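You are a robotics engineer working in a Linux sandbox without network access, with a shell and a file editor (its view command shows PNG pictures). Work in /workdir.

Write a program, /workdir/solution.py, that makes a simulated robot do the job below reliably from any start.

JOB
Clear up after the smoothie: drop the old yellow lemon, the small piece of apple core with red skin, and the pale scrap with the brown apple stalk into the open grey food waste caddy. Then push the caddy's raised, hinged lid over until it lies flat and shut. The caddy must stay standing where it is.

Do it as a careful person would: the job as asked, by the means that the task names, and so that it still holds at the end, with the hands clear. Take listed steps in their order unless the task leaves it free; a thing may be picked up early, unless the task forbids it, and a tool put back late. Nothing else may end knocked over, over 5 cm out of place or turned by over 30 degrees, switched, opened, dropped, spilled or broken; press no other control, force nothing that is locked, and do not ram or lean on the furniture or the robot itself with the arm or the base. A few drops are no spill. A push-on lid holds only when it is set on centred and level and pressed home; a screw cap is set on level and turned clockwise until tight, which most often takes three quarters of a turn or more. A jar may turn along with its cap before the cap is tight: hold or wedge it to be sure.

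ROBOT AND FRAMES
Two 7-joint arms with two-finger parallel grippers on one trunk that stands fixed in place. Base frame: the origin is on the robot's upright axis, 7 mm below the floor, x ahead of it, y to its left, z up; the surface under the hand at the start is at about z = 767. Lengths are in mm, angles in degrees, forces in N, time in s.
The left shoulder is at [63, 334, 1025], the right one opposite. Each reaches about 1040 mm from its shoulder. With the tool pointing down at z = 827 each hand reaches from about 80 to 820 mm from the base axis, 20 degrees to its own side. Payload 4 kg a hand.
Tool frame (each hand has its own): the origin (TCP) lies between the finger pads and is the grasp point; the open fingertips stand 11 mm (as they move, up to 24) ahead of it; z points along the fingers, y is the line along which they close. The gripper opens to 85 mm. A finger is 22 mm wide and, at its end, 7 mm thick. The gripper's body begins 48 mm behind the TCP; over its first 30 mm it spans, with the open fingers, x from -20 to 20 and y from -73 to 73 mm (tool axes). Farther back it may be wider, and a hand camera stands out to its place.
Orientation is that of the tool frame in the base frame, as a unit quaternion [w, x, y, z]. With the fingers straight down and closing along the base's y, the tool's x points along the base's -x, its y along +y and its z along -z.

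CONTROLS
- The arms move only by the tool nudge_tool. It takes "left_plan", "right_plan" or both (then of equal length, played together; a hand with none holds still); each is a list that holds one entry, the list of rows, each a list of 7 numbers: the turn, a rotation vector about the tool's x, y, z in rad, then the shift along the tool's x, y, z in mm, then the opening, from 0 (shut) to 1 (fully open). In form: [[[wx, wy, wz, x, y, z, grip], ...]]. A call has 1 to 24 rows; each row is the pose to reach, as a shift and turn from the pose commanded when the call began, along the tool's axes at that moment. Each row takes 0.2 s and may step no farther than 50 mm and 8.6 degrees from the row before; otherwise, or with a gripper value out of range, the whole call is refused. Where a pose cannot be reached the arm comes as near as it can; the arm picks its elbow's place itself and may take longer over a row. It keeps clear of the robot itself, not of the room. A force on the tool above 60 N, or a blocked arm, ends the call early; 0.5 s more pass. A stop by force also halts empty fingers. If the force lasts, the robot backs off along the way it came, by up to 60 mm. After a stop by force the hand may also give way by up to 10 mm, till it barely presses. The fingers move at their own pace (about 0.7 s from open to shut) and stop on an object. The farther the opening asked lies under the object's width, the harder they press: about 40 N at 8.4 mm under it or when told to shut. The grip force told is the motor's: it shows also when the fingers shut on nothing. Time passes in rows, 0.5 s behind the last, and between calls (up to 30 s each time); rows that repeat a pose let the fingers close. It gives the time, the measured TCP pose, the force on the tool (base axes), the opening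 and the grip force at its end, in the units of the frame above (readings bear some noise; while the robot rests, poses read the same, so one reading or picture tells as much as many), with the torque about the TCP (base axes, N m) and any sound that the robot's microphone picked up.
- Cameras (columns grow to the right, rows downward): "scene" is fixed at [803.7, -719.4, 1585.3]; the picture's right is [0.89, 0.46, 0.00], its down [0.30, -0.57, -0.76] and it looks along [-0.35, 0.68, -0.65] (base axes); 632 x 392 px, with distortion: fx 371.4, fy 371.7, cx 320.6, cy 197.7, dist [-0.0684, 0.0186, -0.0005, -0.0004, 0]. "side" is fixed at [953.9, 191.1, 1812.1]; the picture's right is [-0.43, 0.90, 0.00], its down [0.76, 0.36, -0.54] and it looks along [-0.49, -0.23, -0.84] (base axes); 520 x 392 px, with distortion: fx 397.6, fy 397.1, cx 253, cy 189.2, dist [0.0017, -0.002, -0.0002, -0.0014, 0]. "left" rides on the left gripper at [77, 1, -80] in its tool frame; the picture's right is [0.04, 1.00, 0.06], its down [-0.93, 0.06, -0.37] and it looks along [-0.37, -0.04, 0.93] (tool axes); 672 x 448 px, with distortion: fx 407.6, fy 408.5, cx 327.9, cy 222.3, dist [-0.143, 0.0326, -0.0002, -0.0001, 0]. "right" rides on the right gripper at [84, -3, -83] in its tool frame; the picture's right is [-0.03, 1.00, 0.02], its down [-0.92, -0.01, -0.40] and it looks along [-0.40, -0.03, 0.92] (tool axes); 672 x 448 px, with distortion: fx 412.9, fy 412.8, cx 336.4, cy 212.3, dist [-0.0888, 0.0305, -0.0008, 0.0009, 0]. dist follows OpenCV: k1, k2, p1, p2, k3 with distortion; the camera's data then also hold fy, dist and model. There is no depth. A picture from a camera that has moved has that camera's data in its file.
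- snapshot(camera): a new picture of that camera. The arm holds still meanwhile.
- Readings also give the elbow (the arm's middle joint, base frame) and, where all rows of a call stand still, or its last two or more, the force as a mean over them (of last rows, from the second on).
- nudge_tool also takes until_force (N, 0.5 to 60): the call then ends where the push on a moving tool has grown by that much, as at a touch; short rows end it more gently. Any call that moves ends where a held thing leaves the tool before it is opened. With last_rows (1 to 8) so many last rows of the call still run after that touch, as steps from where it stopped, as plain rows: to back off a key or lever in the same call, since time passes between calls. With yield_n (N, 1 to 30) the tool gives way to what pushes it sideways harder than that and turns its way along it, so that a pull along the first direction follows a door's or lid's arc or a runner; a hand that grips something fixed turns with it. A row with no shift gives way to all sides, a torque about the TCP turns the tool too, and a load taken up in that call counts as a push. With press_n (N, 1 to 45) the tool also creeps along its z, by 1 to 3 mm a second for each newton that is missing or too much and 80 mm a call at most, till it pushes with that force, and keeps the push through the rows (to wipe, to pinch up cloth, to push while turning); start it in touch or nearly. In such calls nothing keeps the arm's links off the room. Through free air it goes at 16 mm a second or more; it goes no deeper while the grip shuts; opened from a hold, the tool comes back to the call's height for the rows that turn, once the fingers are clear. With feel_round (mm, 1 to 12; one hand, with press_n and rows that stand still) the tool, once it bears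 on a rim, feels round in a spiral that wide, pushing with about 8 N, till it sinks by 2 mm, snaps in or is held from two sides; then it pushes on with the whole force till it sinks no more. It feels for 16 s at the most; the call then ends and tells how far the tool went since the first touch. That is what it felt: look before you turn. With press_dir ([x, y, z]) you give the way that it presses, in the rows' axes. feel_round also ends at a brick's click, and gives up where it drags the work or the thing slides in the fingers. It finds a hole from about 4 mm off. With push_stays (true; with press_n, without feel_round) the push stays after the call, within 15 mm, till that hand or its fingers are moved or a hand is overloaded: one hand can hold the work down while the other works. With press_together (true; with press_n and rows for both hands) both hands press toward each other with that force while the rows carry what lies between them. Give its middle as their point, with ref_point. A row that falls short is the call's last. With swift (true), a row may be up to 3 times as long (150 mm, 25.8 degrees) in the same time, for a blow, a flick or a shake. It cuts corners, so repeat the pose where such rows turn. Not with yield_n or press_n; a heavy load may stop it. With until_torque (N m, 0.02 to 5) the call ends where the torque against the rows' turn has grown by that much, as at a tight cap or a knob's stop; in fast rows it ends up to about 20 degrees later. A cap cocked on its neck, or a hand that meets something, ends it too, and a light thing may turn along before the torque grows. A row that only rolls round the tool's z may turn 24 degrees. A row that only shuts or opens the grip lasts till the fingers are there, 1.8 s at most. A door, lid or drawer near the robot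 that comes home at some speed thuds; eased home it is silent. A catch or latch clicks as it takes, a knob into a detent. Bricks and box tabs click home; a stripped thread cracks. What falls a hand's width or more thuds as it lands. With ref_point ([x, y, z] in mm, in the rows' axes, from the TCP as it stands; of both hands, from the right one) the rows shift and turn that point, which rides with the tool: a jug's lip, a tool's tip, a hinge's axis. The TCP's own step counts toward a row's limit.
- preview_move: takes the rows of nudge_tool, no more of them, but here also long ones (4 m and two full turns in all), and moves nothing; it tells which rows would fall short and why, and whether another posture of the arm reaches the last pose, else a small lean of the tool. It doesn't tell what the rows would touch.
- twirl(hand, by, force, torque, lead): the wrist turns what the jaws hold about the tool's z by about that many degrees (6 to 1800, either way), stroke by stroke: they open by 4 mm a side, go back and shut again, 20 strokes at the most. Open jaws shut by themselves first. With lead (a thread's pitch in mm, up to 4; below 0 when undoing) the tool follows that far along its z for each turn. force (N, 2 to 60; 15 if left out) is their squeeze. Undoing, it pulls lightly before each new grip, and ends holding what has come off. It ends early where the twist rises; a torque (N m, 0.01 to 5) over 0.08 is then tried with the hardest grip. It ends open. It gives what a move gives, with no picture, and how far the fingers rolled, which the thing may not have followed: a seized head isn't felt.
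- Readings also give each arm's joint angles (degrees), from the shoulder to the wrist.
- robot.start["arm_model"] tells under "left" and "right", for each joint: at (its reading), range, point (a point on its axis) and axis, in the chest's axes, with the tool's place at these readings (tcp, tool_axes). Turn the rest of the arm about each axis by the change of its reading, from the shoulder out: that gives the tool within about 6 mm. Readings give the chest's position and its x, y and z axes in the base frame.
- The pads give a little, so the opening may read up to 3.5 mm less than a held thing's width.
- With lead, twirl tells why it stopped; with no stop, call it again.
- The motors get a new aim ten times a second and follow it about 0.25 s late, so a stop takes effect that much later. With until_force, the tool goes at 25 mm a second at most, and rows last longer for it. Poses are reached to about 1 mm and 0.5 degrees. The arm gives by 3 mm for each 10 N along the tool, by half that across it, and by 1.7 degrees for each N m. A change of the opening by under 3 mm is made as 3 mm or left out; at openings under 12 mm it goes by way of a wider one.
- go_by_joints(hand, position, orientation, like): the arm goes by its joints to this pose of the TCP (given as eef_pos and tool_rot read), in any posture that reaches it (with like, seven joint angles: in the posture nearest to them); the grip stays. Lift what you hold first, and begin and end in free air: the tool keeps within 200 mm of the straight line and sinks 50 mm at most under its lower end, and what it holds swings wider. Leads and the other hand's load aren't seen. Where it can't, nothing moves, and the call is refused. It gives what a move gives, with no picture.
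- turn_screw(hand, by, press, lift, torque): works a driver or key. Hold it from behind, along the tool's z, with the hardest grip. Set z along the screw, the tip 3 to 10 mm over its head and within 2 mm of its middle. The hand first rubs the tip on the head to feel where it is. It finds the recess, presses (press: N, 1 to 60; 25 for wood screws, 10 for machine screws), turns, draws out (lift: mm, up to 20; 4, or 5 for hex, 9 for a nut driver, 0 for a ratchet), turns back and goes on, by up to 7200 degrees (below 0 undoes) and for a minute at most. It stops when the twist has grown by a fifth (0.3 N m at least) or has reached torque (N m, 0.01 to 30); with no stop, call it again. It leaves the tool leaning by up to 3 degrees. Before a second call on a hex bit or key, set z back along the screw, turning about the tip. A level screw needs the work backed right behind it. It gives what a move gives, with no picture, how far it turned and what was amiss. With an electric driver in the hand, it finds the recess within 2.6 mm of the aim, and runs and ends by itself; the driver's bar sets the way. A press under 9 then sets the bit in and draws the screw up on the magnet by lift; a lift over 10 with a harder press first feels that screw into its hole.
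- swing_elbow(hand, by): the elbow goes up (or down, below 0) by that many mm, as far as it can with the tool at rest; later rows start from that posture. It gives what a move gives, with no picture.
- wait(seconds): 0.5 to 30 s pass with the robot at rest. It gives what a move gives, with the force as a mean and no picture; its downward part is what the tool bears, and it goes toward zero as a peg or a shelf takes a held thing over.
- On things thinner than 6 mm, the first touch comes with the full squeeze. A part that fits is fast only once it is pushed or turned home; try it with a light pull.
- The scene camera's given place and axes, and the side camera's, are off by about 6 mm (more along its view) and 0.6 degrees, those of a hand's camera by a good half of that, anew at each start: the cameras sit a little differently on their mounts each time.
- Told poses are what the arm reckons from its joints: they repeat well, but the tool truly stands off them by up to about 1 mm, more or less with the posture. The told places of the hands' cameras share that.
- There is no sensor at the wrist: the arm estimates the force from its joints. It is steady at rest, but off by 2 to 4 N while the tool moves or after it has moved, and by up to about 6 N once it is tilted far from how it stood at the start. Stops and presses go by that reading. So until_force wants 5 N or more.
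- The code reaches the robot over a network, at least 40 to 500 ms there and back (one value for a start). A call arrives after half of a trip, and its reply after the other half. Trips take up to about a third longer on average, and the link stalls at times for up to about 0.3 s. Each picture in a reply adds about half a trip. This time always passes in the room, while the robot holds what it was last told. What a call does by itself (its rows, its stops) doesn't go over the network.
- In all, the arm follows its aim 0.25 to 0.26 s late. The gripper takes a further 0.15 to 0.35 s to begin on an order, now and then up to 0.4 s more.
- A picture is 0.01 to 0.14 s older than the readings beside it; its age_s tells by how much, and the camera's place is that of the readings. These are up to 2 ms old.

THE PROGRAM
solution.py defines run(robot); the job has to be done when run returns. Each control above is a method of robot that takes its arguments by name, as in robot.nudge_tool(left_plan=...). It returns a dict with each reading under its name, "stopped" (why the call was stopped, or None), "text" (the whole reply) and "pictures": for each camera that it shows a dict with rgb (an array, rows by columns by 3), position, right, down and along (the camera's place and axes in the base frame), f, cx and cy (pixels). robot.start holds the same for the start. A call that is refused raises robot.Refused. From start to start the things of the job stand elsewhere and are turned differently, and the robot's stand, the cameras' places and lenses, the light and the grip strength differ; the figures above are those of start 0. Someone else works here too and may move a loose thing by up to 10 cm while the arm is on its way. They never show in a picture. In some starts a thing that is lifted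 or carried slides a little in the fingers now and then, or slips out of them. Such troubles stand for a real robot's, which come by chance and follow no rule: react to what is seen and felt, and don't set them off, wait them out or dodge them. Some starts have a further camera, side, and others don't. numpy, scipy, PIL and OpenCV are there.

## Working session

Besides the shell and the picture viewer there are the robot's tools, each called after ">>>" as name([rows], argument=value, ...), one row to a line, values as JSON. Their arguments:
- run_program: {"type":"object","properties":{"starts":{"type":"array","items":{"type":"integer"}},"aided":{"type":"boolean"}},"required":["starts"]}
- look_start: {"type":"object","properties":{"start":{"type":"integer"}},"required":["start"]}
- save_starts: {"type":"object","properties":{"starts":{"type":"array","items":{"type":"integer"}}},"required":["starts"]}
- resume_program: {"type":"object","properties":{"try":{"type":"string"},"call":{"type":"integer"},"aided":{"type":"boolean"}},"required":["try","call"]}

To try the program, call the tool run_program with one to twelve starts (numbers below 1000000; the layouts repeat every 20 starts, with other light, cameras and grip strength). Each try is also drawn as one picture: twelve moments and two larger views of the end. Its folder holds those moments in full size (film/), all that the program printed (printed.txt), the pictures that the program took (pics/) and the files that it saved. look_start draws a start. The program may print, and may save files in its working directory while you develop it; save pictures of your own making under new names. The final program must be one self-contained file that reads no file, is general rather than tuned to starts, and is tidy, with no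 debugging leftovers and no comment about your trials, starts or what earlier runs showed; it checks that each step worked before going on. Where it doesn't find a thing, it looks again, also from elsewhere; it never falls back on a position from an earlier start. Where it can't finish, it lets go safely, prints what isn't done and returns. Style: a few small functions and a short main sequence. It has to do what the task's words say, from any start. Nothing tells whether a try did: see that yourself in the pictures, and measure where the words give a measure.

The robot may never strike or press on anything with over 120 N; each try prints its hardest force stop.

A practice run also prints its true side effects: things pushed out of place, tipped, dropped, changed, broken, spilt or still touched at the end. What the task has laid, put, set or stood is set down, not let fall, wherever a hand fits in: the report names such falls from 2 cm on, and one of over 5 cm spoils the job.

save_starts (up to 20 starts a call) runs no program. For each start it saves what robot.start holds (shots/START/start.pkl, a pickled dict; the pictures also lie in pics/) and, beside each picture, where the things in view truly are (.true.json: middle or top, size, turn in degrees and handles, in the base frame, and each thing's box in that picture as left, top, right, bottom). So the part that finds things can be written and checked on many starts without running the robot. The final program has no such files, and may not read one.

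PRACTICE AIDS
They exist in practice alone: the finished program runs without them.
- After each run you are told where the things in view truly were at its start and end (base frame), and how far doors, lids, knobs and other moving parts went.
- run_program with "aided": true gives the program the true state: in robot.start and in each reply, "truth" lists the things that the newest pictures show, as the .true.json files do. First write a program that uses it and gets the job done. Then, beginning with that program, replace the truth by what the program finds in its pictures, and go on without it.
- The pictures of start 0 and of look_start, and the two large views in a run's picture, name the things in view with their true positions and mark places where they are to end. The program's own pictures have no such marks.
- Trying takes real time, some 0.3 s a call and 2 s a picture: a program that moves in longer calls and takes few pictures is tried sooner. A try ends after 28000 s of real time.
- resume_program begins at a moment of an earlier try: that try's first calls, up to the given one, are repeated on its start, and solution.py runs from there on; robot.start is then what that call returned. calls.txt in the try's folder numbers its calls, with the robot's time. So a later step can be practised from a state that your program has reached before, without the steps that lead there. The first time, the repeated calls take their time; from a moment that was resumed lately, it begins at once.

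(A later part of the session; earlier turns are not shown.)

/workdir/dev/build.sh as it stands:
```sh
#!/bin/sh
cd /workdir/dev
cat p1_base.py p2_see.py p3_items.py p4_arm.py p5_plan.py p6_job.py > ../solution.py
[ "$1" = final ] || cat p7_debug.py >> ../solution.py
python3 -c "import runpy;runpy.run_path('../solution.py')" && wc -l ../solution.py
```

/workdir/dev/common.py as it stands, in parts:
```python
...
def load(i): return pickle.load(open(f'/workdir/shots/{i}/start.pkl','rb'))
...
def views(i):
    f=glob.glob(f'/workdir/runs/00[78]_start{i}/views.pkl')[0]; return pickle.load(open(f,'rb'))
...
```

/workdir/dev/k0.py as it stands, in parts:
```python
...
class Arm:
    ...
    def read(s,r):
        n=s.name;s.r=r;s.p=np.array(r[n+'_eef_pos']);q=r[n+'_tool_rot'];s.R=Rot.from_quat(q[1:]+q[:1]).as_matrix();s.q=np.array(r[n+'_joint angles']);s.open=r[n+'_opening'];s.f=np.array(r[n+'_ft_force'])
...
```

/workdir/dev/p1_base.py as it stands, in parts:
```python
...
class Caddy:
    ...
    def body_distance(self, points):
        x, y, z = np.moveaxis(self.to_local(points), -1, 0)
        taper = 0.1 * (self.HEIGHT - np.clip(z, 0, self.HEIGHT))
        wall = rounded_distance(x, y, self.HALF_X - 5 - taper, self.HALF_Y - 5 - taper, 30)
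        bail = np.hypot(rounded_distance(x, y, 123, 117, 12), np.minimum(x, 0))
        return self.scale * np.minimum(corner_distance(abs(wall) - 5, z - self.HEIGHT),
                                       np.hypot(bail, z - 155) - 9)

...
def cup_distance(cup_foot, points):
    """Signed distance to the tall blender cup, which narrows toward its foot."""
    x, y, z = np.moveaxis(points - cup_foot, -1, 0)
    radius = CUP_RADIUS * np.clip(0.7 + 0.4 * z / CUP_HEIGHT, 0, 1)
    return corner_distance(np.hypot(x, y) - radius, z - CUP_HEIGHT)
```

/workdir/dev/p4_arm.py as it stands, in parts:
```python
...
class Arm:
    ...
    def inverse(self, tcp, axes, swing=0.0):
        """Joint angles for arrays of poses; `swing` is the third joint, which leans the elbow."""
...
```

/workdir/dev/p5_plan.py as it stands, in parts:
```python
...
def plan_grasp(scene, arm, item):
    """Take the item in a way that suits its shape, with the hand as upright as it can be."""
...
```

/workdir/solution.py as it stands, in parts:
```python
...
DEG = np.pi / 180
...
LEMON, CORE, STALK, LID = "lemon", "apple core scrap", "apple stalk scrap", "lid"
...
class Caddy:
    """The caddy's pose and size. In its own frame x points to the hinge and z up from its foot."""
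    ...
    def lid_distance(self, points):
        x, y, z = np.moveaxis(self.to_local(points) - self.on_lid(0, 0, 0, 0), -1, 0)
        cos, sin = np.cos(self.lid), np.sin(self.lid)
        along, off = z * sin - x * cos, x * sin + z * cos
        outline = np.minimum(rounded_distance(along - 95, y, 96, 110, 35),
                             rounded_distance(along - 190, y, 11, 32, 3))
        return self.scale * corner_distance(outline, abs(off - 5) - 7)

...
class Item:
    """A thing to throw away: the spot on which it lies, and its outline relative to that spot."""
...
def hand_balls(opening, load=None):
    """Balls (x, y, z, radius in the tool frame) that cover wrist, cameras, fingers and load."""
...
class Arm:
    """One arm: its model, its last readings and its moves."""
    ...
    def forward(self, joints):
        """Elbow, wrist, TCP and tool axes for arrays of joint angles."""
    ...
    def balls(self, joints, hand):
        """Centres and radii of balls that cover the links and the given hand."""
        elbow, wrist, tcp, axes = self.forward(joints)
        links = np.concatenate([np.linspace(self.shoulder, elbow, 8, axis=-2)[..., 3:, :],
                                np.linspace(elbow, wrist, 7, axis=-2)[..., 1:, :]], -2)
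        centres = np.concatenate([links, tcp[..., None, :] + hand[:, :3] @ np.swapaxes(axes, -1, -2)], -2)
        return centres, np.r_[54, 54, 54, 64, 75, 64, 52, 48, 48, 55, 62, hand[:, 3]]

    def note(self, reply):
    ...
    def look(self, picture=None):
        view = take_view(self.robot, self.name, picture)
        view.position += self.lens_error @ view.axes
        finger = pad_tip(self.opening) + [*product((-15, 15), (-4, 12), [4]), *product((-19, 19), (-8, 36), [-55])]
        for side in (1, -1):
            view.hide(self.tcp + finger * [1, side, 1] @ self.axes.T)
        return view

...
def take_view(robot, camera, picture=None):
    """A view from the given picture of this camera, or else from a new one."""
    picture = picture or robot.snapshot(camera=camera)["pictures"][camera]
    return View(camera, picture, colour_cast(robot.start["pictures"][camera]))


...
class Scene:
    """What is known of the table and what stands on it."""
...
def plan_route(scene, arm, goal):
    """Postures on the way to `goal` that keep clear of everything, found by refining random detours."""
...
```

```bash
cd /workdir/dev && cat common.py | head -40; cat > r1.py <<'E'
import pickle, runpy, sys, numpy as np
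np.set_printoptions(precision=1, suppress=True, linewidth=200)
G = runpy.run_path('/workdir/solution.py'); G = G['plan_route'].__globals__ if False else G
src=open('/workdir/solution.py').read().split('# ---- development wrapper')[0]
exec(src, globals())
class R:
    Refused=Exception
def load_run(d, k):
    start, pics = pickle.load(open(f'/workdir/runs/{d}/views.pkl','rb'))
    r=R(); r.start=start
    sc=Scene(r,[Arm(r,'left'),Arm(r,'right')])
    s=pics[k]['scene']; sc.table=s['table']; sc.cup=s['cup']; sc.caddy=Caddy(**s['caddy']); sc.items={a:Item(**b) for a,b in s['items'].items()}
    for a in sc.arms: a.note(pics[k]['read'])
    return sc, pics
def view_of(sc, p):
    if p['cam'] in ('left','right'):
        a=sc.arms[p['cam']=='right']; a.note(p['read']); return a.look(p['pic'])
    return take_view(sc.robot,p['cam'],p['pic'])
E
cat > r2.py <<'E'
exec(open('r1.py').read())
sc,pics=load_run('035_start216',18)
arm=sc.arms[1]; goal=arm.joints.copy(); print(sc.caddy, goal/DEG)
def show(path):
    cs=[arm.joints]+list(path)
    for a,b in zip(cs,cs[1:]):
        for q in np.linspace(a,b,9):
            c,r=arm.balls(q,hand_balls(85)); g=sc.caddy.lid_distance(c)-r
            print((q/DEG).round(), arm.forward(q)[2].round(), 'gap %.0f ball %d'%(g.min(), g.argmin()))
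arm.joints=arm.lookouts[-1]
show(plan_route(sc,arm,goal))
arm.note(pics[21]['read']); g2=arm.joints.copy(); arm.joints=goal; arm.load=STALK; arm.opening=9
print(); show(plan_route(sc,arm,g2))
E
python3 r2.py
```

```text
import pickle,json,glob,numpy as np,cv2
def load(i): return pickle.load(open(f'/workdir/shots/{i}/start.pkl','rb'))
def truth(i):
    T={}
    for f in glob.glob(f'/workdir/shots/{i}/pics/*.true.json'):
        for t in json.load(open(f))['things']:
            T.setdefault(t['name'],t)
    return T
from scipy.spatial.transform import Rotation as Rot
def proj(p,P):
    P=np.asarray(P,float); d=P-np.array(p['position'])
    z=d@np.array(p['along']); x=d@np.array(p['right'])/z; y=d@np.array(p['down'])/z
    k1,k2,p1,p2,k3=p['dist']; r2=x*x+y*y; g=1+k1*r2+k2*r2*r2+k3*r2**3
    return np.stack([p['f']*(x*g+2*p1*x*y+p2*(r2+2*x*x))+p['cx'],p['fy']*(y*g+p1*(r2+2*y*y)+2*p2*x*y)+p['cy']],-1)
def Rq(q): return Rot.from_quat([q[1],q[2],q[3],q[0]]).as_matrix()
def gam(im,g=0.6): return (255*(im/255.)**g).astype(np.uint8)
def views(i):
    f=glob.glob(f'/workdir/runs/00[78]_start{i}/views.pkl')[0]; return pickle.load(open(f,'rb'))
def gt(i):
    """true layout: caddy x,y,back heading(rad),scale,table z"""
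    T=truth(i%20); T2=truth(i%20+20); T2.update(T); T3=views(i%20+40)[1]; T3.update(T2); T=T3
    z0=T['lemon']['foot_top_z'][0]; lid=T['food waste caddy lid']; ax=np.array(lid['axis']); back=np.array([ax[1],-ax[0]]); back/=np.linalg.norm(back)
    s=(lid['pivot'][2]-z0)/188.5; c=np.array(lid['pivot'][:2])-94.3*s*back
    return np.array([*c,np.arctan2(back[1],back[0]),s,z0]),T
import types
def src(n=5): return ''.join(open('/workdir/dev/'+f).read() for f in ['p1_base.py','p2_see.py','p3_items.py','p4_arm.py','p5_plan.py','p6_job.py'][:n])
def old_views(i,g):
    V,_=views(i+40); W={}
    for n,p in V.items():
        c={'R':'right','L':'left'}.get(n[0],n.strip('0')); W[n]=g['View'](c,p,g['colour_cast'](V['0'+c]))
    return W
def run_views(d,g):
    """views of a try: list of (View, record)"""
    start,P=pickle.load(open(glob.glob(f'/workdir/runs/{d}/views.pkl')[-1],'rb')); out=[]
    rb=types.SimpleNamespace(start=start); arms={n:g['Arm'](rb,n) for n in ('left','right')}
    first={n:a.look(start['pictures'][n]) for n,a in arms.items()}
    for r in P:
        if len(out)==6:
            arms['left'].calibrate([first['left']]+[v for v,_ in out[:3]]); arms['right'].calibrate([first['right']]+[v for v,_ in out[3:6]]); g['ARMS']=arms; g['FIRST']=list(first.values())
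        if r['cam'] in arms: arms[r['cam']].note(r['read']); out.append((arms[r['cam']].look(r['pic']),r))
Caddy(foot=array([ 464.3, -318.9,  761.9]), yaw=np.float64(3.429027658616125), scale=np.float64(0.9975912915888248), lid=1.4835298641951802) [ 35.9  67.7 -57.5  55.2 -79.2 -63.3  99.7]
[-64.   7.   0.  60.  47. 107. -76.] [ 400. -540. 1340.] gap 202 ball 37
[-54.   8.  -4.  62.  41. 103. -68.] [ 429. -534. 1309.] gap 172 ball 37
[-43.   9.  -8.  64.  36.  98. -60.] [ 455. -524. 1280.] gap 146 ball 37
[-33.  10. -11.  66.  30.  93. -52.] [ 480. -510. 1252.] gap 123 ball 37
[-22.  10. -15.  67.  24.  88. -45.] [ 503. -494. 1227.] gap 111 ball 37
[-11.  11. -19.  69.  18.  83. -37.] [ 525. -475. 1207.] gap 112 ball 37
[ -1.  12. -23.  71.  13.  78. -29.] [ 547. -452. 1191.] gap 125 ball 37
[ 10.  13. -27.  73.   7.  73. -22.] [ 567. -426. 1180.] gap 127 ball 17
[ 20.  13. -31.  75.   1.  68. -14.] [ 587. -394. 1175.] gap 126 ball 17
[ 20.  13. -31.  75.   1.  68. -14.] [ 587. -394. 1175.] gap 126 ball 17
[ 24.  18. -33.  77.  -4.  59.  -8.] [ 625. -401. 1147.] gap 127 ball 17
[ 29.  22. -36.  80.  -9.  50.  -2.] [ 660. -400. 1122.] gap 139 ball 17
[ 33.  26. -38.  83. -14.  41.   5.] [ 693. -388. 1102.] gap 160 ball 9
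[ 37.  31. -41.  86. -19.  32.  11.] [ 722. -365. 1082.] gap 141 ball 9
[ 41.  35. -44.  89. -24.  23.  17.] [ 746. -331. 1061.] gap 123 ball 9
[ 45.  39. -46.  92. -30.  13.  23.] [ 762. -287. 1036.] gap 109 ball 9
[ 49.  44. -49.  94. -35.   4.  29.] [ 768. -236. 1007.] gap 101 ball 9
[ 53.  48. -51.  97. -40.  -5.  35.] [ 762. -181.  971.] gap 97 ball 9
[ 53.  48. -51.  97. -40.  -5.  35.] [ 762. -181.  971.] gap 97 ball 9
[ 51.  50. -52.  92. -45. -12.  43.] [ 800. -143.  989.] gap 109 ball 8
[ 49.  53. -53.  87. -50. -20.  51.] [ 828. -105. 1001.] gap 117 ball 7
[ 47.  55. -54.  81. -55. -27.  59.] [ 846.  -67. 1006.] gap 112 ball 1
[ 45.  58. -54.  76. -60. -34.  67.] [ 854.  -33. 1002.] gap 100 ball 2
[ 42.  60. -55.  71. -64. -41.  76.] [854.  -4. 990.] gap 86 ball 2
[ 40.  63. -56.  66. -69. -49.  84.] [846.  19. 971.] gap 72 ball 2
[ 38.  65. -57.  60. -74. -56.  92.] [832.  33. 946.] gap 58 ball 2
[ 36.  68. -58.  55. -79. -63. 100.] [812.  38. 916.] gap 44 ball 2

[ 36.  68. -58.  55. -79. -63. 100.] [812.  38. 916.] gap 44 ball 2
[ 39.  65. -56.  61. -74. -57.  95.] [821.  40. 938.] gap 60 ball 2
[ 41.  63. -55.  68. -70. -51.  91.] [825.  34. 954.] gap 76 ball 2
[ 44.  60. -54.  74. -65. -45.  87.] [824.  21. 965.] gap 92 ball 2
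[ 47.  58. -53.  80. -60. -39.  83.] [817.   2. 968.] gap 108 ball 1
[ 49.  56. -52.  86. -55. -33.  79.] [802. -22. 964.] gap 120 ball 7
[ 52.  53. -51.  92. -50. -27.  74.] [779. -49. 953.] gap 113 ball 8
[ 55.  51. -50.  98. -45. -21.  70.] [748. -79. 936.] gap 100 ball 9
[ 58.  48. -49. 105. -41. -15.  66.] [ 707. -110.  915.] gap 84 ball 9
[ 58.  48. -49. 105. -41. -15.  66.] [ 707. -110.  915.] gap 84 ball 9
[ 56.  44. -47. 103. -38.  -6.  65.] [ 712. -138.  942.] gap 88 ball 9
[ 55.  40. -45. 101. -35.   4.  63.] [ 708. -166.  966.] gap 94 ball 9
[ 53.  36. -42.  99. -32.  13.  62.] [ 697. -191.  987.] gap 102 ball 9
[ 52.  33. -40.  98. -29.  23.  61.] [ 679. -213. 1006.] gap 113 ball 9
[ 51.  29. -37.  96. -26.  32.  60.] [ 655. -231. 1023.] gap 125 ball 11
[ 49.  25. -35.  94. -23.  41.  58.] [ 625. -244. 1040.] gap 130 ball 12
[ 48.  21. -33.  92. -21.  51.  57.] [ 590. -252. 1056.] gap 121 ball 14
[ 46.  17. -30.  91. -18.  60.  56.] [ 551. -256. 1074.] gap 91 ball 23
[ 46.  17. -30.  91. -18.  60.  56.] [ 551. -256. 1074.] gap 91 ball 23
[ 41.  17. -26.  91. -16.  62.  53.] [ 542. -269. 1064.] gap 83 ball 23
[ 35.  16. -23.  91. -13.  64.  50.] [ 533. -280. 1055.] gap 75 ball 23
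[ 30.  16. -19.  91. -11.  65.  46.] [ 523. -289. 1047.] gap 67 ball 23
[ 24.  16. -15.  91.  -9.  67.  43.] [ 513. -297. 1041.] gap 59 ball 23
[ 19.  16. -12.  91.  -6.  69.  40.] [ 503. -304. 1037.] gap 51 ball 23
[13. 16. -8. 91. -4. 71. 37.] [ 493. -310. 1034.] gap 43 ball 23
[ 8. 16. -4. 91. -2. 72. 34.] [ 483. -314. 1032.] gap 35 ball 23
[ 2. 16. -0. 90.  0. 74. 30.] [ 474. -317. 1033.] gap 27 ball 23
```

```bash
cd /workdir/dev && cat > r2.py <<'E'
exec(open('r1.py').read())
sc,pics=load_run('035_start216',19)
arm=sc.arms[1]
print(arm.joints/DEG, pics[19]['read']['right_elbow'], arm.forward(arm.joints)[0])
g=plan_grasp(sc,arm,sc.items[STALK]); print(g.cost,g.joints/DEG)
for sw in (-60,-50,-40):
  for q in arm.inverse(np.linspace(g.begin,g.end,4),g.axes,sw*DEG):
    c,r=arm.balls(q,hand_balls(56)); gl=sc.caddy.lid_distance(c)-r; gc=cup_distance(sc.cup,c)-r; gb=sc.caddy.body_distance(c)-r
    print((q/DEG).round(), 'lid %.0f b%d cup %.0f b%d body %.0f b%d'%(gl.min(), gl.argmin(),gc.min(),gc.argmin(),gb.min(),gb.argmin()))
for k in (18,19):
    arm.note(pics[k]['read']); q=arm.joints
    c,r=arm.balls(q,hand_balls(56)); gl=sc.caddy.lid_distance(c)-r; print(k,(q/DEG).round(),gl[:11].round())
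E
python3 r2.py; ls ../runs/035_start216/film ../runs/035_start216; cat show.py
```

```text
[ 34.4  75.4 -53.9  49.7 -75.5 -57.   98.1] [402.1, -106.1, 1126.0] [ 395.9  -99.8 1130.8]
8.756715159612163 [ 35.8  69.3 -60.   55.6 -76.  -64.5  98.7]
[ 36.  69. -60.  56. -76. -65.  99.] lid 42 b2 cup 67 b33 body 147 b0
[ 35.  74. -60.  52. -73. -62.  99.] lid 38 b2 cup 63 b33 body 132 b1
[ 35.  78. -60.  48. -71. -60. 100.] lid 34 b2 cup 58 b32 body 110 b7
[ 34.  83. -60.  42. -69. -57. 101.] lid 29 b2 cup 56 b32 body 87 b6
[ 33.  66. -50.  56. -84. -59.  98.] lid 35 b2 cup 67 b33 body 154 b0
[ 33.  71. -50.  52. -81. -57.  98.] lid 28 b2 cup 63 b33 body 138 b8
[ 33.  75. -50.  48. -79. -55.  98.] lid 24 b2 cup 58 b32 body 115 b7
[ 32.  80. -50.  42. -77. -53. 100.] lid 19 b2 cup 56 b32 body 91 b6
[ 30.  63. -40.  56.  88.  54. -83.] lid 29 b2 cup 67 b33 body 159 b0
[ 30.  68. -40.  52. -89. -53.  97.] lid 18 b2 cup 63 b33 body 141 b8
[ 30.  73. -40.  48. -87. -51.  98.] lid 12 b2 cup 58 b32 body 118 b7
[ 30.  78. -40.  42. -86. -49.  99.] lid 8 b2 cup 56 b32 body 94 b7
18 [ 36.  68. -58.  55. -79. -63. 100.] [ 94.  58.  44.  52.  77.  91. 122. 157. 195. 231. 269.]
19 [ 34.  75. -54.  50. -76. -57.  98.] [ 83.  46.  32.  40.  68.  94. 136. 177. 220. 258. 298.]
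../runs/035_start216:
calls.txt
film
film.png
log.txt
pics
printed.txt
solution.py
views.pkl

../runs/035_start216/film:
00_0s.png
01_24s.png
02_51s.png
03_83s.png
04_113s.png
05_155s.png
06_197s.png
07_244s.png
08_291s.png
09_361s.png
10_429s.png
11_507s.png
import sys
from common import *
tiles=[]
for a in sys.argv[2:]:
    d,ks=a.split(':'); start,P=pickle.load(open(glob.glob(f'/workdir/runs/*{d}/views.pkl')[-1],'rb'))
    for k in ks.split(','):
        im=cv2.resize(gam(np.asarray(P[int(k)]['pic']['rgb']),.7),(672,448)); cv2.putText(im,f'{d}:{k}',(5,18),0,.6,(255,0,255),2); tiles.append(im)
sheet(tiles,int(sys.argv[1]))
```

```bash
cd /workdir/dev && head -30 x3.py; sed -n '128,146p' ../runs/035_start216/calls.txt; python3 - <<'E'
import pickle
s,p=pickle.load(open('/workdir/runs/035_start216/views.pkl','rb'))
import json; print(json.dumps(s['arm_model']['right'])[:1500])
E
```

```text
import numpy as np,cv2
def run(robot):
    h='left' if robot.start['left_eef_pos'][2]<1000 else 'right'
    def g(*o): return robot.nudge_tool(**{h+'_plan':[[[0,0,0,0,0,0,a/85] for a in o]]})
    def s(r): return '%s/%.0f%s'%(r[h+'_opening'],r[h+'_grasp_force'],'!' if r['stopped'] else '')
    for a in (61,60.5,60,59.5,59,58.5,58,57.5,57.5,57.5,57.5,57.4,57.4,57.4,57.4,57.3,57.3,57.3,57.3,57.3,57.3):
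        g(a+7); print(a,s(g(a+1.7)),s(g(a)),s(g(a,a)),end=' | ')
    print()
    for a in (61,60.5,60,59.5,59,58.5,58,57.5,57.5,57.5,57.5): print(a,s(g(a+7,a+1.7,a)),end=' | ')
    g(70)
128 290.6 s go_by_joints
129 292.2 s nudge_tool
130 303.1 s go_by_joints
131 305.4 s go_by_joints
132 307.7 s go_by_joints
133 310.0 s go_by_joints
134 312.7 s go_by_joints
135 315.2 s go_by_joints
136 318.7 s go_by_joints
137 319.4 s nudge_tool
138 319.5 s snapshot
139 320.7 s nudge_tool
140 322.2 s nudge_tool
141 322.3 s snapshot
142 324.0 s nudge_tool
143 327.8 s nudge_tool
144 329.1 s nudge_tool
145 330.5 s nudge_tool
146 331.9 s nudge_tool
{"at": [92.78, -8.31, 56.18, 69.64, 7.57, 114.85, 146.32], "range": [[-175.0, 175.0], [-126.0, 126.0], [-175.0, 175.0], [2.0, 145.0], [-175.0, 175.0], [-117.0, 117.0], [-175.0, 175.0]], "point": [[60.0, -330.0, -128.4], [65.4, -329.7, 0.0], [73.2, -359.8, 208.2], [70.9, -385.1, 417.1], [224.5, -275.1, 505.3], [304.4, -221.6, 549.8], [304.2, -221.5, 382.3]], "axis": [[0.0, 0.0, 1.0], [-0.9988, -0.0486, 0.0], [-0.007, 0.1443, -0.9895], [-0.5959, 0.7941, 0.12], [-0.7553, -0.5034, -0.4196], [-0.5547, 0.832, 0.0004], [0.0008, 0.0001, 1.0]], "slides": [false, false, false, false, false, false, false], "tcp": [304.1, -221.5, 240.3], "tool_axes": [[-1.0, -0.0002, 0.0008], [-0.0002, 1.0, -0.0001], [-0.0008, -0.0001, -1.0]]}
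```

```bash
cd /workdir/dev && cat > ../solution.py <<'E'
import numpy as np
from scipy.spatial.transform import Rotation as R
def run(robot):
    r = robot.start
    def lid(tag):
        s = robot.snapshot(camera='scene')
        t = [x for x in s['truth'] if 'caddy lid' in x['name']]
        print(tag, np.round(r['right_joint angles']).tolist(), r['right_elbow'], t and t[0]['centre'])
    def go(p, n=5, g=.5):
        w, x, y, z = r['right_tool_rot']; A = R.from_quat([x, y, z, w]).as_matrix()
        d = (np.array(p) - r['right_eef_pos']) @ A
        return robot.nudge_tool(right_plan=[[[0, 0, 0, *(d * min(k, n) / n), g] for k in range(1, n + 12)]])
    lid('start')
    for p in ([816, 29.7, 907.4], [836.8, 56.4, 829], [847, 68.5, 811], [846.5, 70, 794], [836.8, 56.4, 829], [816, 29.7, 907.4]):
        r = go(p); lid(p)
E
```

```text
(no output)
```

>>> resume_program(try="035_start216", call=139, aided=true)

```text
start 216: the program ran to its end; ended at 345 s after 13 calls; force stops 0; side effects: none; picture: runs/036_start216/film.png
truly, at the start (base frame, mm): apple core scrap middle [864.0, -133.0, 775.0], turned -133.0 degrees; apple stalk scrap middle [856.0, 66.0, 773.0], turned 41.0 degrees; lemon middle [523.0, -17.0, 788.0], turned 172.0 degrees; food waste caddy lid middle [369.0, -347.0, 1053.0], turned to 85.0 degrees (shut 0.0, open 108.0); food waste caddy handle middle [368.0, -347.0, 918.0], turned to -94.0 degrees (shut -94.0, open 94.0); apple piece middle [684.0, 155.0, 932.0], turned -89.0 degrees; apple piece middle [684.0, 170.0, 909.0], turned -91.0 degrees; apple piece middle [709.0, 181.0, 935.0], turned -94.0 degrees; apple piece middle [690.0, 134.0, 927.0], turned 127.0 degrees; raspberry middle [705.0, 131.0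, 931.0], turned 172.0 degrees; apple piece middle [727.0, 159.0, 931.0], turned -93.0 degrees; apple piece middle [724.0, 141.0, 938.0], turned 52.0 degrees
truly, at the end (base frame, mm): apple core scrap middle [476.0, -359.0, 772.0], turned -23.0 degrees; apple stalk scrap middle [858.0, 66.0, 773.0], turned 41.0 degrees; lemon middle [482.0, -260.0, 791.0], turned -169.0 degrees; food waste caddy lid middle [369.0, -347.0, 1053.0], turned to 85.0 degrees (shut 0.0, open 108.0); apple piece middle [724.0, 141.0, 938.0], turned 52.0 degrees; raspberry middle [705.0, 131.0, 931.0], turned 172.0 degrees; apple piece middle [727.0, 159.0, 931.0], turned -93.0 degrees; apple pip middle [892.0, -18.0, 770.0], turned -83.0 degrees; apple piece middle [690.0, 134.0, 927.0], turned 127.0 degrees; tall blender cup middle [706.0, 157.0, 881.0], turned 165.0 degrees; apple pip middle [905.0, -25.0, 770.0], turned -178.0 degrees; apple piece middle [684.0, 155.0, 932.0], turned -89.0 degrees; chopping board middle [918.0, -40.0, 765.0], turned 170.0 degrees; apple piece middle [709.0, 181.0, 935.0], turned -94.0 degrees; apple piece middle [684.0, 170.0, 909.0], turned -91.0 degrees; apple pip middle [943.0, -62.0, 770.0], turned -143.0 degrees
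truly, parts that move: food waste caddy lid turns from 0 (shut) to 108 (open) degrees: 85 at the start, 85 to 85 on the way, 85 at the end; food waste caddy handle turns from -94 (shut) to 94 (open) degrees: -94 at the start, -94 to -94 on the way, -94 at the end; steel tall-cup rotor turns from 0 (shut) to 360 (open) degrees: -0 at the start, -0 to -0 on the way, -0 at the end
start [36.0, 67.0, 57.0, 58.0, 78.0, -63.0, -97.0] [377.9, -106.2, 1185.0] [369.0, -347.0, 1053.0]
[816, 29.7, 907.4] [36.0, 67.0, 57.0, 58.0, 78.0, -63.0, -97.0] [377.9, -106.2, 1185.0] [369.0, -347.0, 1053.0]
[836.8, 56.4, 829] [34.0, 75.0, 54.0, 50.0, 76.0, -57.0, -98.0] [402.2, -105.9, 1125.9] [369.0, -347.0, 1053.0]
[847, 68.5, 811] [33.0, 78.0, 54.0, 44.0, 76.0, -55.0, -101.0] [410.0, -110.1, 1104.1] [369.0, -347.0, 1053.0]
[846.5, 70, 794] [33.0, 80.0, 53.0, 44.0, 75.0, -54.0, -100.0] [412.0, -109.0, 1094.9] [369.0, -347.0, 1053.0]
[836.8, 56.4, 829] [35.0, 76.0, 55.0, 50.0, 75.0, -58.0, -98.0] [401.0, -104.1, 1124.0] [369.0, -347.0, 1053.0]
[816, 29.7, 907.4] [36.0, 67.0, 56.0, 57.0, 79.0, -62.0, -98.0] [380.2, -109.0, 1186.9] [369.0, -347.0, 1053.0]
```

```bash
cd /workdir/dev && cat > ../solution.py <<'E'
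import numpy as np
def run(robot):
    r = robot.start
    for k in range(2):
        s = robot.snapshot(camera='scene')
        t = [x for x in s['truth'] if 'caddy lid' in x['name']]
        print(np.round(r['right_joint angles']).tolist(), r['right_elbow'], t and t[0]['centre'])
        r = robot.wait(seconds=3)
E
```

```text
(no output)
```

>>> resume_program(try="035_start216", call=157, aided=true)

```text
start 216: the program ran to its end; ended at 364 s after 4 calls; force stops 0; side effects: core scrap is still touched; picture: runs/037_start216/film.png
truly, at the start (base frame, mm): apple core scrap middle [864.0, -133.0, 775.0], turned -133.0 degrees; apple stalk scrap middle [856.0, 66.0, 773.0], turned 41.0 degrees; lemon middle [523.0, -17.0, 788.0], turned 172.0 degrees; food waste caddy lid middle [369.0, -347.0, 1053.0], turned to 85.0 degrees (shut 0.0, open 108.0); food waste caddy handle middle [368.0, -347.0, 918.0], turned to -94.0 degrees (shut -94.0, open 94.0); apple piece middle [684.0, 155.0, 932.0], turned -89.0 degrees; apple piece middle [684.0, 170.0, 909.0], turned -91.0 degrees; apple piece middle [709.0, 181.0, 935.0], turned -94.0 degrees; apple piece middle [690.0, 134.0, 927.0], turned 127.0 degrees; raspberry middle [705.0, 131.0, 931.0], turned 172.0 degrees; apple piece middle [727.0, 159.0, 931.0], turned -93.0 degrees; apple piece middle [724.0, 141.0, 938.0], turned 52.0 degrees
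truly, at the end (base frame, mm): apple stalk scrap middle [700.0, -122.0, 891.0], turned -49.0 degrees; food waste caddy lid middle [461.0, -321.0, 965.0], turned to 2.4 degrees (shut 0.0, open 108.0); raspberry middle [705.0, 131.0, 931.0], turned 172.0 degrees; apple piece middle [690.0, 134.0, 927.0], turned 127.0 degrees; apple piece middle [724.0, 141.0, 938.0], turned 52.0 degrees; apple pip middle [893.0, -17.0, 770.0], turned -83.0 degrees; apple pip middle [906.0, -25.0, 770.0], turned -178.0 degrees; apple piece middle [684.0, 155.0, 932.0], turned -89.0 degrees; tall blender cup middle [706.0, 157.0, 881.0], turned 165.0 degrees; apple piece middle [727.0, 159.0, 931.0], turned -93.0 degrees; chopping board middle [920.0, -39.0, 765.0], turned 170.0 degrees; apple piece middle [684.0, 170.0, 909.0], turned -91.0 degrees; apple pip middle [945.0, -62.0, 770.0], turned -143.0 degrees; apple piece middle [709.0, 181.0, 935.0], turned -94.0 degrees; food waste caddy middle [460.0, -321.0, 857.0], turned 106.0 degrees; apple pip middle [988.0, -59.0, 770.0], turned -23.0 degrees
truly, parts that move: food waste caddy lid turns from 0 (shut) to 108 (open) degrees: 85 at the start, 2.4 to 85 on the way, 2.4 at the end; food waste caddy handle turns from -94 (shut) to 94 (open) degrees: -94 at the start, -94 to -94 on the way, -94 at the end
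[59.0, 46.0, 48.0, 106.0, 43.0, -10.0, -57.0] [223.9, -71.2, 1313.0] [461.0, -321.0, 965.0]
[59.0, 46.0, 48.0, 106.0, 43.0, -10.0, -57.0] [224.1, -72.0, 1314.1] [461.0, -321.0, 965.0]
```

View /workdir/runs/035_start216/film/09_361s.png

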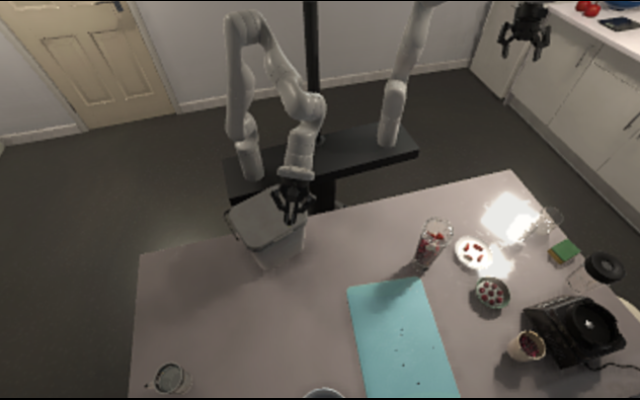

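>>> resume_program(try="035_start216", call=151, aided=true)

```text
start 216: the program ran to its end; ended at 346 s after 4 calls; force stops 0; side effects: board is still touched; core scrap is still touched; picture: runs/038_start216/film.png
truly, at the start (base frame, mm): apple core scrap middle [864.0, -133.0, 775.0], turned -133.0 degrees; apple stalk scrap middle [856.0, 66.0, 773.0], turned 41.0 degrees; lemon middle [523.0, -17.0, 788.0], turned 172.0 degrees; food waste caddy lid middle [369.0, -347.0, 1053.0], turned to 85.0 degrees (shut 0.0, open 108.0); food waste caddy handle middle [368.0, -347.0, 918.0], turned to -94.0 degrees (shut -94.0, open 94.0); apple piece middle [684.0, 155.0, 932.0], turned -89.0 degrees; apple piece middle [684.0, 170.0, 909.0], turned -91.0 degrees; apple piece middle [709.0, 181.0, 935.0], turned -94.0 degrees; apple piece middle [690.0, 134.0, 927.0], turned 127.0 degrees; raspberry middle [705.0, 131.0, 931.0], turned 172.0 degrees; apple piece middle [727.0, 159.0, 931.0], turned -93.0 degrees; apple piece middle [724.0, 141.0, 938.0], turned 52.0 degrees
truly, at the end (base frame, mm): apple stalk scrap middle [850.0, 67.0, 773.0], turned -10.0 degrees; food waste caddy lid middle [461.0, -321.0, 965.0], turned to 2.4 degrees (shut 0.0, open 108.0); apple pip middle [974.0, 51.0, 770.0], turned -138.0 degrees; chopping board middle [920.0, -39.0, 765.0], turned 170.0 degrees; tall blender cup middle [706.0, 157.0, 881.0], turned 165.0 degrees; apple piece middle [727.0, 159.0, 931.0], turned -93.0 degrees; apple piece middle [724.0, 141.0, 938.0], turned 52.0 degrees; raspberry middle [705.0, 131.0, 931.0], turned 172.0 degrees; apple piece middle [690.0, 134.0, 927.0], turned 127.0 degrees; apple piece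 middle [709.0, 181.0, 935.0], turned -94.0 degrees; apple piece middle [684.0, 170.0, 909.0], turned -91.0 degrees; apple piece middle [684.0, 155.0, 932.0], turned -89.0 degrees; raspberry middle [898.0, 295.0, 777.0], turned -125.0 degrees; raspberry middle [872.0, 303.0, 776.0], turned -172.0 degrees; raspberry middle [920.0, 310.0, 776.0], turned -47.0 degrees; raspberry middle [862.0, 328.0, 776.0], turned 141.0 degrees
truly, parts that move: food waste caddy lid turns from 0 (shut) to 108 (open) degrees: 85 at the start, 2.4 to 85 on the way, 2.4 at the end; food waste caddy handle turns from -94 (shut) to 94 (open) degrees: -94 at the start, -94 to -94 on the way, -94 at the end
[33.0, 80.0, 53.0, 43.0, 76.0, -54.0, -100.0] [413.0, -110.9, 1093.0] [461.0, -321.0, 965.0]
[33.0, 80.0, 53.0, 43.0, 76.0, -54.0, -100.0] [413.0, -110.9, 1093.0] [461.0, -321.0, 965.0]
```

```bash
cd /workdir/dev; ./build.sh >/dev/null; n=$(grep -n "search>take_stock>tour" ../runs/035_start214/log.txt | head -1 | cut -d: -f1); ./lg 035_start214 $((n-36)) $((n+110)) 230 | grep -v "withdraw>move_to\|tour>move_to"; n=$(grep -n "search>take_stock>tour" ../runs/035_start232/log.txt | head -1 | cut -d: -f1); ./lg 035_start232 $((n-28)) $n 200 | grep -v "withdraw>move_to"
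```

```text
246 r withdraw>set_grip [400.2, -540.2, 1339.7]  f [2, -1, 0] o 85.2 0.0
   # plan_grasp ('left', ('2.43', 'tilt', 18, [812.0, 212.0, 786.0], [-17, 58, 0, 40, 15, 70, 126]))
   # plan_grasp ('right', ('3.16', 'tilt', 42, [806.0, 208.0, 785.0], [39, 62, 0, 46, -13, 32, 19]))
   # plan_drop ('left', ('2.64', 'tilt', 40, [644.0, -262.0, 939.0], [-54, 57, 0, 32, 27, 61, 62]))
   # plan_drop ('right', ('1.43', 'tilt', 8, [619.0, -246.0, 919.0], [5, 34, 0, 64, 7, 79, 104]))
   # plan_grasp ('right', ('3.16', 'tilt', 42, [806.0, 208.0, 785.0], [39, 62, 0, 46, -13, 32, 19]))
256 r take_hold>line_up>approach>move_to [544.1, -412.7, 1308.8] dq3 f [0, 1, 0] o 85.2 0.0
259 r take_hold>line_up>approach>move_to [628.1, -181.6, 1281.7] dq0 f [0, -1, -1] o 85.2 0.1
262 r take_hold>line_up>approach>move_to [724.1, 70.0, 1067.2] dq0 f [0, -2, 1] o 85.2 0.1
264 r take_hold>line_up>approach>move_to [766.5, 187.1, 901.8] dq3 f [0, -1, 0] o 85.2 0.0
266 r take_hold>line_up>approach>go [766.5, 187.0, 901.6]  f [0, 0, 1] o 85.2 0.0
   pic 13 right take_hold>line_up>sight_near 
   # sight_near ('core scrap', [804.2, 207.6, 759.8], 452, 'axis', -69, 'w 20.3')
   # plan_grasp ('right', ('2.91', 'tilt', 42, [797.0, 203.0, 785.0], [42, 61, 0, 46, -25, 35, 36]))
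270 r take_hold>line_up>approach>move_to [754.9, 187.2, 901.6] dq2 f [0, 0, 0] o 85.2 0.0
271 r take_hold>line_up>approach>go [754.9, 187.2, 901.4]  f [0, 0, 0] o 85.2 0.1
273 r take_hold>line_up>go [783.0, 199.3, 822.3]  f [1, 1, 0] o 66.0 0.0
   pic 14 right take_hold>line_up>sight_near 
   # sight_near ('core scrap', [803.5, 205.9, 759.8], 426, 'axis', -56, 'w 20.0')
276 r take_hold [795.5, 200.6, 802.7]  f [2, 0, -1] o 47.2 0.2
280 r take_hold [796.4, 202.5, 783.8]  f [1, -1, 1] o 47.2 0.4 stopped in row 15 (right hand): touch; the
282 r take_hold>set_grip [796.1, 201.3, 784.9]  f [0, 0, 4] o 34.0 0.0
283 r take_hold>grip_firmly>set_grip [796.0, 201.5, 785.2]  f [0, 0, 5] o 30.0 0.1
285 r take_hold>grip_firmly>set_grip [796.3, 201.3, 785.4]  f [-1, 0, 5] o 29.2 7.2
287 r take_hold>grip_firmly>set_grip [796.3, 201.3, 785.4]  f [-2, 0, 5] o 28.8 27.0
289 r lift [796.3, 201.3, 793.1]  f [1, 0, 0] o 28.8 26.6
292 r lift>rest [796.3, 201.5, 793.6]  f [1, 1, 0] o 28.8 26.7
293 r lift>go [785.5, 197.5, 814.5]  f [-2, 0, -1] o 28.8 26.8
295 r go [753.8, 187.2, 900.2]  f [0, 0, 1] o 28.8 26.8
   # plan_drop ('right', ('1.14', 'tilt', 8, [619.0, -246.0, 919.0], [5, 34, 0, 64, 7, 79, 104]))
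301 r drop>approach_caddy>approach>move_to [917.8, -225.8, 1151.5] dq1 f [1, 1, 3] o 23.6 1.6
314 r withdraw>set_grip [400.0, -540.0, 1340.0]  f [1, 0, -1] o 85.2 0.0 heard: thud
   pic 15 left search>take_stock>tour 
   pic 16 left search>take_stock>tour 
   pic 17 left search>take_stock>tour 
   pic 18 right search>take_stock>tour 
   pic 19 right search>take_stock>tour 
   pic 20 right search>take_stock>tour 
   pic 21 scene search>take_stock 
   # fit_caddy (383, ([625.6, -237.0, 752.8], 417, 1.0))
   # take_stock (np.float64(752.7894087894025), [748.0, 334.0, 752.7894087894025], ([625.6, -237.0, 752.8], 417, 1.0), )
379 r search>aim_at>approach>move_to [653.7, -519.5, 1184.3] dq1 f [0, -1, -1] o 85.2 0.1
382 r search>aim_at>approach>move_to [842.7, -294.4, 958.4] dq1 f [-2, -1, 2] o 85.2 0.1
384 r search>aim_at>approach>go [842.7, -294.4, 958.3]  f [1, -1, 0] o 85.2 0.1
   pic 22 right search>sight_near 
   # sight_near None
396 r search>aim_at>approach>move_to [732.7, -562.5, 1163.5] dq1 f [0, 0, 0] o 85.2 0.1
399 r search>aim_at>approach>move_to [985.9, -255.8, 936.4] dq3 f [-1, -1, 0] o 85.2 0.1
400 r search>aim_at>approach>go [985.1, -257.7, 939.4]  f [1, 1, -1] o 85.2 0.1
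   pic 23 right search>sight_near 
   # sight_near None
414 l search>aim_at>approach>move_to [747.7, 458.3, 1156.6] dq0 f [0, 3, 2] o 85.2 0.0
417 l search>aim_at>approach>move_to [905.8, 10.0, 941.4] dq1 f [1, 1, 2] o 85.2 0.0
418 l search>aim_at>approach>go [906.4, 11.5, 942.3]  f [2, 0, 1] o 85.2 0.2
   pic 24 left search>sight_near 
   # sight_near None
432 r search>aim_at>approach>move_to [575.9, -407.0, 1272.0] dq3 f [0, 0, 0] o 85.2 0.1
435 r search>aim_at>approach>move_to [799.1, -15.0, 1141.0] dq2 f [1, 1, -2] o 85.2 0.0
438 r search>aim_at>approach>move_to [773.2, -59.2, 977.7] dq0 f [-1, 0, 1] o 85.2 0.1
439 r search>aim_at>approach>go [773.4, -59.7, 977.5]  f [-1, 0, 0] o 85.2 0.0
   pic 25 right search>sight_near 
   # sight_near None
455 r search>aim_at>approach>move_to [512.1, -427.5, 1210.7] dq1 f [1, -1, 0] o 85.2 0.0
458 r search>aim_at>approach>move_to [592.0, -328.5, 1115.8] dq3 f [1, 1, 2] o 85.2 0.1
460 r search>aim_at>approach>move_to [636.3, -242.6, 965.6] dq0 f [1, 0, 1] o 85.2 0.0
462 r search>aim_at>approach>go [635.8, -242.8, 967.0]  f [0, 0, 0] o 85.2 0.1
   pic 26 right search>sight_near 
   # sight_near None
478 r search>aim_at>approach>move_to [783.4, -427.2, 977.2] dq0 f [0, 0, 1] o 85.2 0.0
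479 r search>aim_at>approach>go [782.7, -427.1, 978.4]  f [2, 0, 0] o 85.2 0.1
   pic 27 right search>sight_near 
   # sight_near None
490 r search>aim_at>approach>move_to [665.1, -594.2, 1160.8] dq0 f [-1, 0, 0] o 85.2 0.1
493 r search>aim_at>approach>move_to [916.0, -393.8, 957.6] dq0 f [-1, 0, 1] o 85.2 0.1
494 r search>aim_at>approach>go [916.5, -394.6, 958.9]  f [-1, 1, 1] o 85.2 0.0
   pic 28 right search>sight_near 
   # sight_near None
   # plan_grasp ('left', ('1.11', 'tilt', 33, [887.0, 31.0, 786.0], [-18, 61, 0, 40, -7, 46, 12]))
   # plan_grasp ('right', ('3.52', 'tilt', 51, [881.0, 32.0, 783.0], [38, 66, 0, 44, -55, 47, 81]))
   # plan_drop ('left', ('2.64', 'tilt', 40, [645.0, -262.0, 940.0], [-54, 57, 0, 31, 27, 61, 62]))
   # plan_drop ('right', ('1.43', 'tilt', 8, [620.0, -245.0, 920.0], [5, 34, 0, 64, 7, 79, 104]))
   # plan_grasp ('left', ('1.11', 'tilt', 33, [887.0, 31.0, 786.0], [-18, 61, 0, 40, -7, 46, 12]))
511 l take_hold>line_up>approach>move_to [521.5, 423.6, 1239.2] dq1 f [0, 2, 2] o 85.2 0.0
514 l take_hold>line_up>approach>move_to [689.4, 207.3, 1084.7] dq0 f [-1, 2, 1] o 85.2 0.1
517 l take_hold>line_up>approach>move_to [856.0, 47.1, 905.6] dq1 f [-2, 2, 1] o 85.2 0.0
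518 l take_hold>line_up>approach>go [854.6, 46.9, 905.7]  f [2, 2, 0] o 85.2 0.1
   pic 29 left take_hold>line_up>sight_near 
   # sight_near ('talk scrap', [889.9, 25.7, 759.8], 198, 'axis', -33, 'w 10.0')
   # plan_grasp ('left', ('0.94', 'tilt', 33, [888.0, 27.0, 786.0], [-18, 62, 0, 39, -7, 47, 13]))
520 l take_hold>line_up>approach>go [856.7, 44.4, 906.3]  f [1, 0, 1] o 85.2 0.1
522 l take_hold>line_up>go [877.0, 31.4, 824.5]  f [0, -1, 0] o 66.4 0.0
   pic 30 left take_hold>line_up>sight_near 
   # sight_near ('talk scrap', [889.8, 25.2, 759.8], 190, 'axis', -33, 'w 9.8')
525 l take_hold [888.2, 26.8, 802.3]  f [1, 0, 2] o 34.4 0.1
528 l take_hold [888.4, 26.2, 785.3]  f [2, 1, 3] o 34.4 0.1 stopped in row 14 (left hand): touch; the 
530 l take_hold>set_grip [887.5, 27.0, 786.1]  f [1, 0, 3] o 15.2 0.2
532 l take_hold>grip_firmly>set_grip [887.4, 27.1, 786.2]  f [1, 0, 4] o 11.2 0.1
534 l take_hold>grip_firmly>set_grip [887.3, 27.2, 786.1]  f [2, 0, 4] o 8.8 0.3
535 l take_hold>grip_firmly>set_grip [887.0, 26.9, 786.1]  f [2, 0, 4] o 8.8 18.3
537 l lift [887.6, 26.9, 795.4]  f [1, 0, 0] o 8.8 18.4
540 l lift>rest [887.6, 27.0, 795.2]  f [1, 0, 0] o 8.8 18.2
542 l lift>go [879.1, 31.2, 814.6]  f [2, 2, -1] o 8.8 17.9
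544 l go [856.4, 43.4, 906.9]  f [1, 0, 2] o 8.4 17.2
   # plan_drop ('left', ('2.46', 'tilt', 40, [645.0, -262.0, 940.0], [-54, 57, 0, 31, 27, 61, 62]))
550 l drop>approach_caddy>approach>move_to [621.4, 21.3, 924.1] dq1 f [2, 2, 0] o 8.4 17.4
553 l drop>approach_caddy>approach>move_to [383.9, 78.7, 999.9] dq2 f [1, 0, -1] o 8.4 17.7
556 l drop>approach_caddy>approach>move_to [451.5, -225.0, 1051.2] dq1 f [2, 2, 0] o 8.4 17.1
558 l drop>approach_caddy>approach>move_to [646.1, -261.4, 1025.2] dq2 f [2, 2, 1] o 8.4 17.6
560 l drop>approach_caddy>approach>go [644.4, -261.9, 1024.3]  f [0, 2, 1] o 8.4 17.6
   pic 31 left drop>approach_caddy>caddy_has_moved 
   pic 32 right drop>approach_caddy>caddy_has_moved 
   pic 33 scene drop>approach_caddy>caddy_has_moved 
231 r take_hold>line_up>approach>go [693.4, 36.9, 922.8]  f [2, 0, -2] o 85.3 0.0
   pic 13 right take_hold>line_up>sight_near 
   # sight_near ('core scrap', [696.5, 67.8, 775.3], 488, 'axis', 79, 'w 21.2')
   # plan_grasp ('right', ('0.85', 'tilt', 12, [695.0, 69.0, 801.0], [27, 64, 0, 24, 10, 85, -52]))
235 r take_hold>line_up>approach>move_to [690.2, 43.3, 923.6] dq2 f [1, 1, 0] o 85.3 0.0
236 r take_hold>line_up>approach>go [690.1, 43.5, 923.8]  f [0, 1, 0] o 85.3 0.0
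237 r take_hold>line_up>go [693.8, 61.0, 839.4]  f [-1, 0, 1] o 65.9 0.1
   pic 14 right take_hold>line_up>sight_near 
   # sight_near ('core scrap', [696.7, 68.6, 775.3], 484, 'axis', 76, 'w 21.3')
240 r take_hold [694.7, 69.5, 819.2]  f [1, -1, 1] o 40.0 0.0
244 r take_hold [695.9, 69.1, 798.3]  f [1, -2, 0] o 40.5 0.6 stopped in row 16 (right hand): touch; the
245 r take_hold>set_grip [696.0, 69.6, 799.5]  f [3, -1, 2] o 27.2 0.0
246 r take_hold>grip_firmly>set_grip [694.1, 69.7, 799.6]  f [0, -1, 3] o 23.7 1.1
248 r take_hold>grip_firmly>set_grip [694.3, 69.7, 799.8]  f [0, -1, 3] o 20.9 1.3
250 r take_hold>grip_firmly>set_grip [694.6, 69.7, 799.8]  f [0, -1, 3] o 20.4 11.7
251 r take_hold>grip_firmly>set_grip [695.2, 69.5, 800.0]  f [0, -1, 3] o 20.4 21.3
253 r lift [695.0, 69.4, 807.7]  f [2, 0, 0] o 20.4 20.9
256 r lift>rest [695.2, 69.5, 808.0]  f [2, 0, 0] o 20.4 20.3
257 r lift>go [693.9, 62.5, 830.9]  f [1, 0, 1] o 20.4 20.8
259 r go [690.2, 43.4, 922.8]  f [-1, 0, -2] o 20.4 20.7
   # plan_drop ('right', ('1.06', 'tilt', 8, [635.0, -347.0, 943.0], [2, 35, 0, 57, -7, 85, -56]))
263 r drop>approach_caddy>approach>move_to [679.0, -95.0, 977.4] dq1 f [1, 1, 0] o 20.4 20.3
266 r drop>approach_caddy>approach>move_to [671.1, -243.6, 1078.6] dq0 f [0, 0, 0] o 20.4 20.4
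267 r drop>approach_caddy>approach>move_to [635.9, -345.6, 1052.7] dq1 f [-1, 1, 3] o 13.6 0.1 heard: thud stopped (right hand): the held thing left the tool; 
279 r withdraw>set_grip [400.4, -539.3, 1339.7]  f [-2, 0, 1] o 85.3 0.1
283 l search>take_stock>tour>move_to [430.9, 395.2, 1300.5] dq12 f [-2, 0, 1] o 84.8 0.2
```

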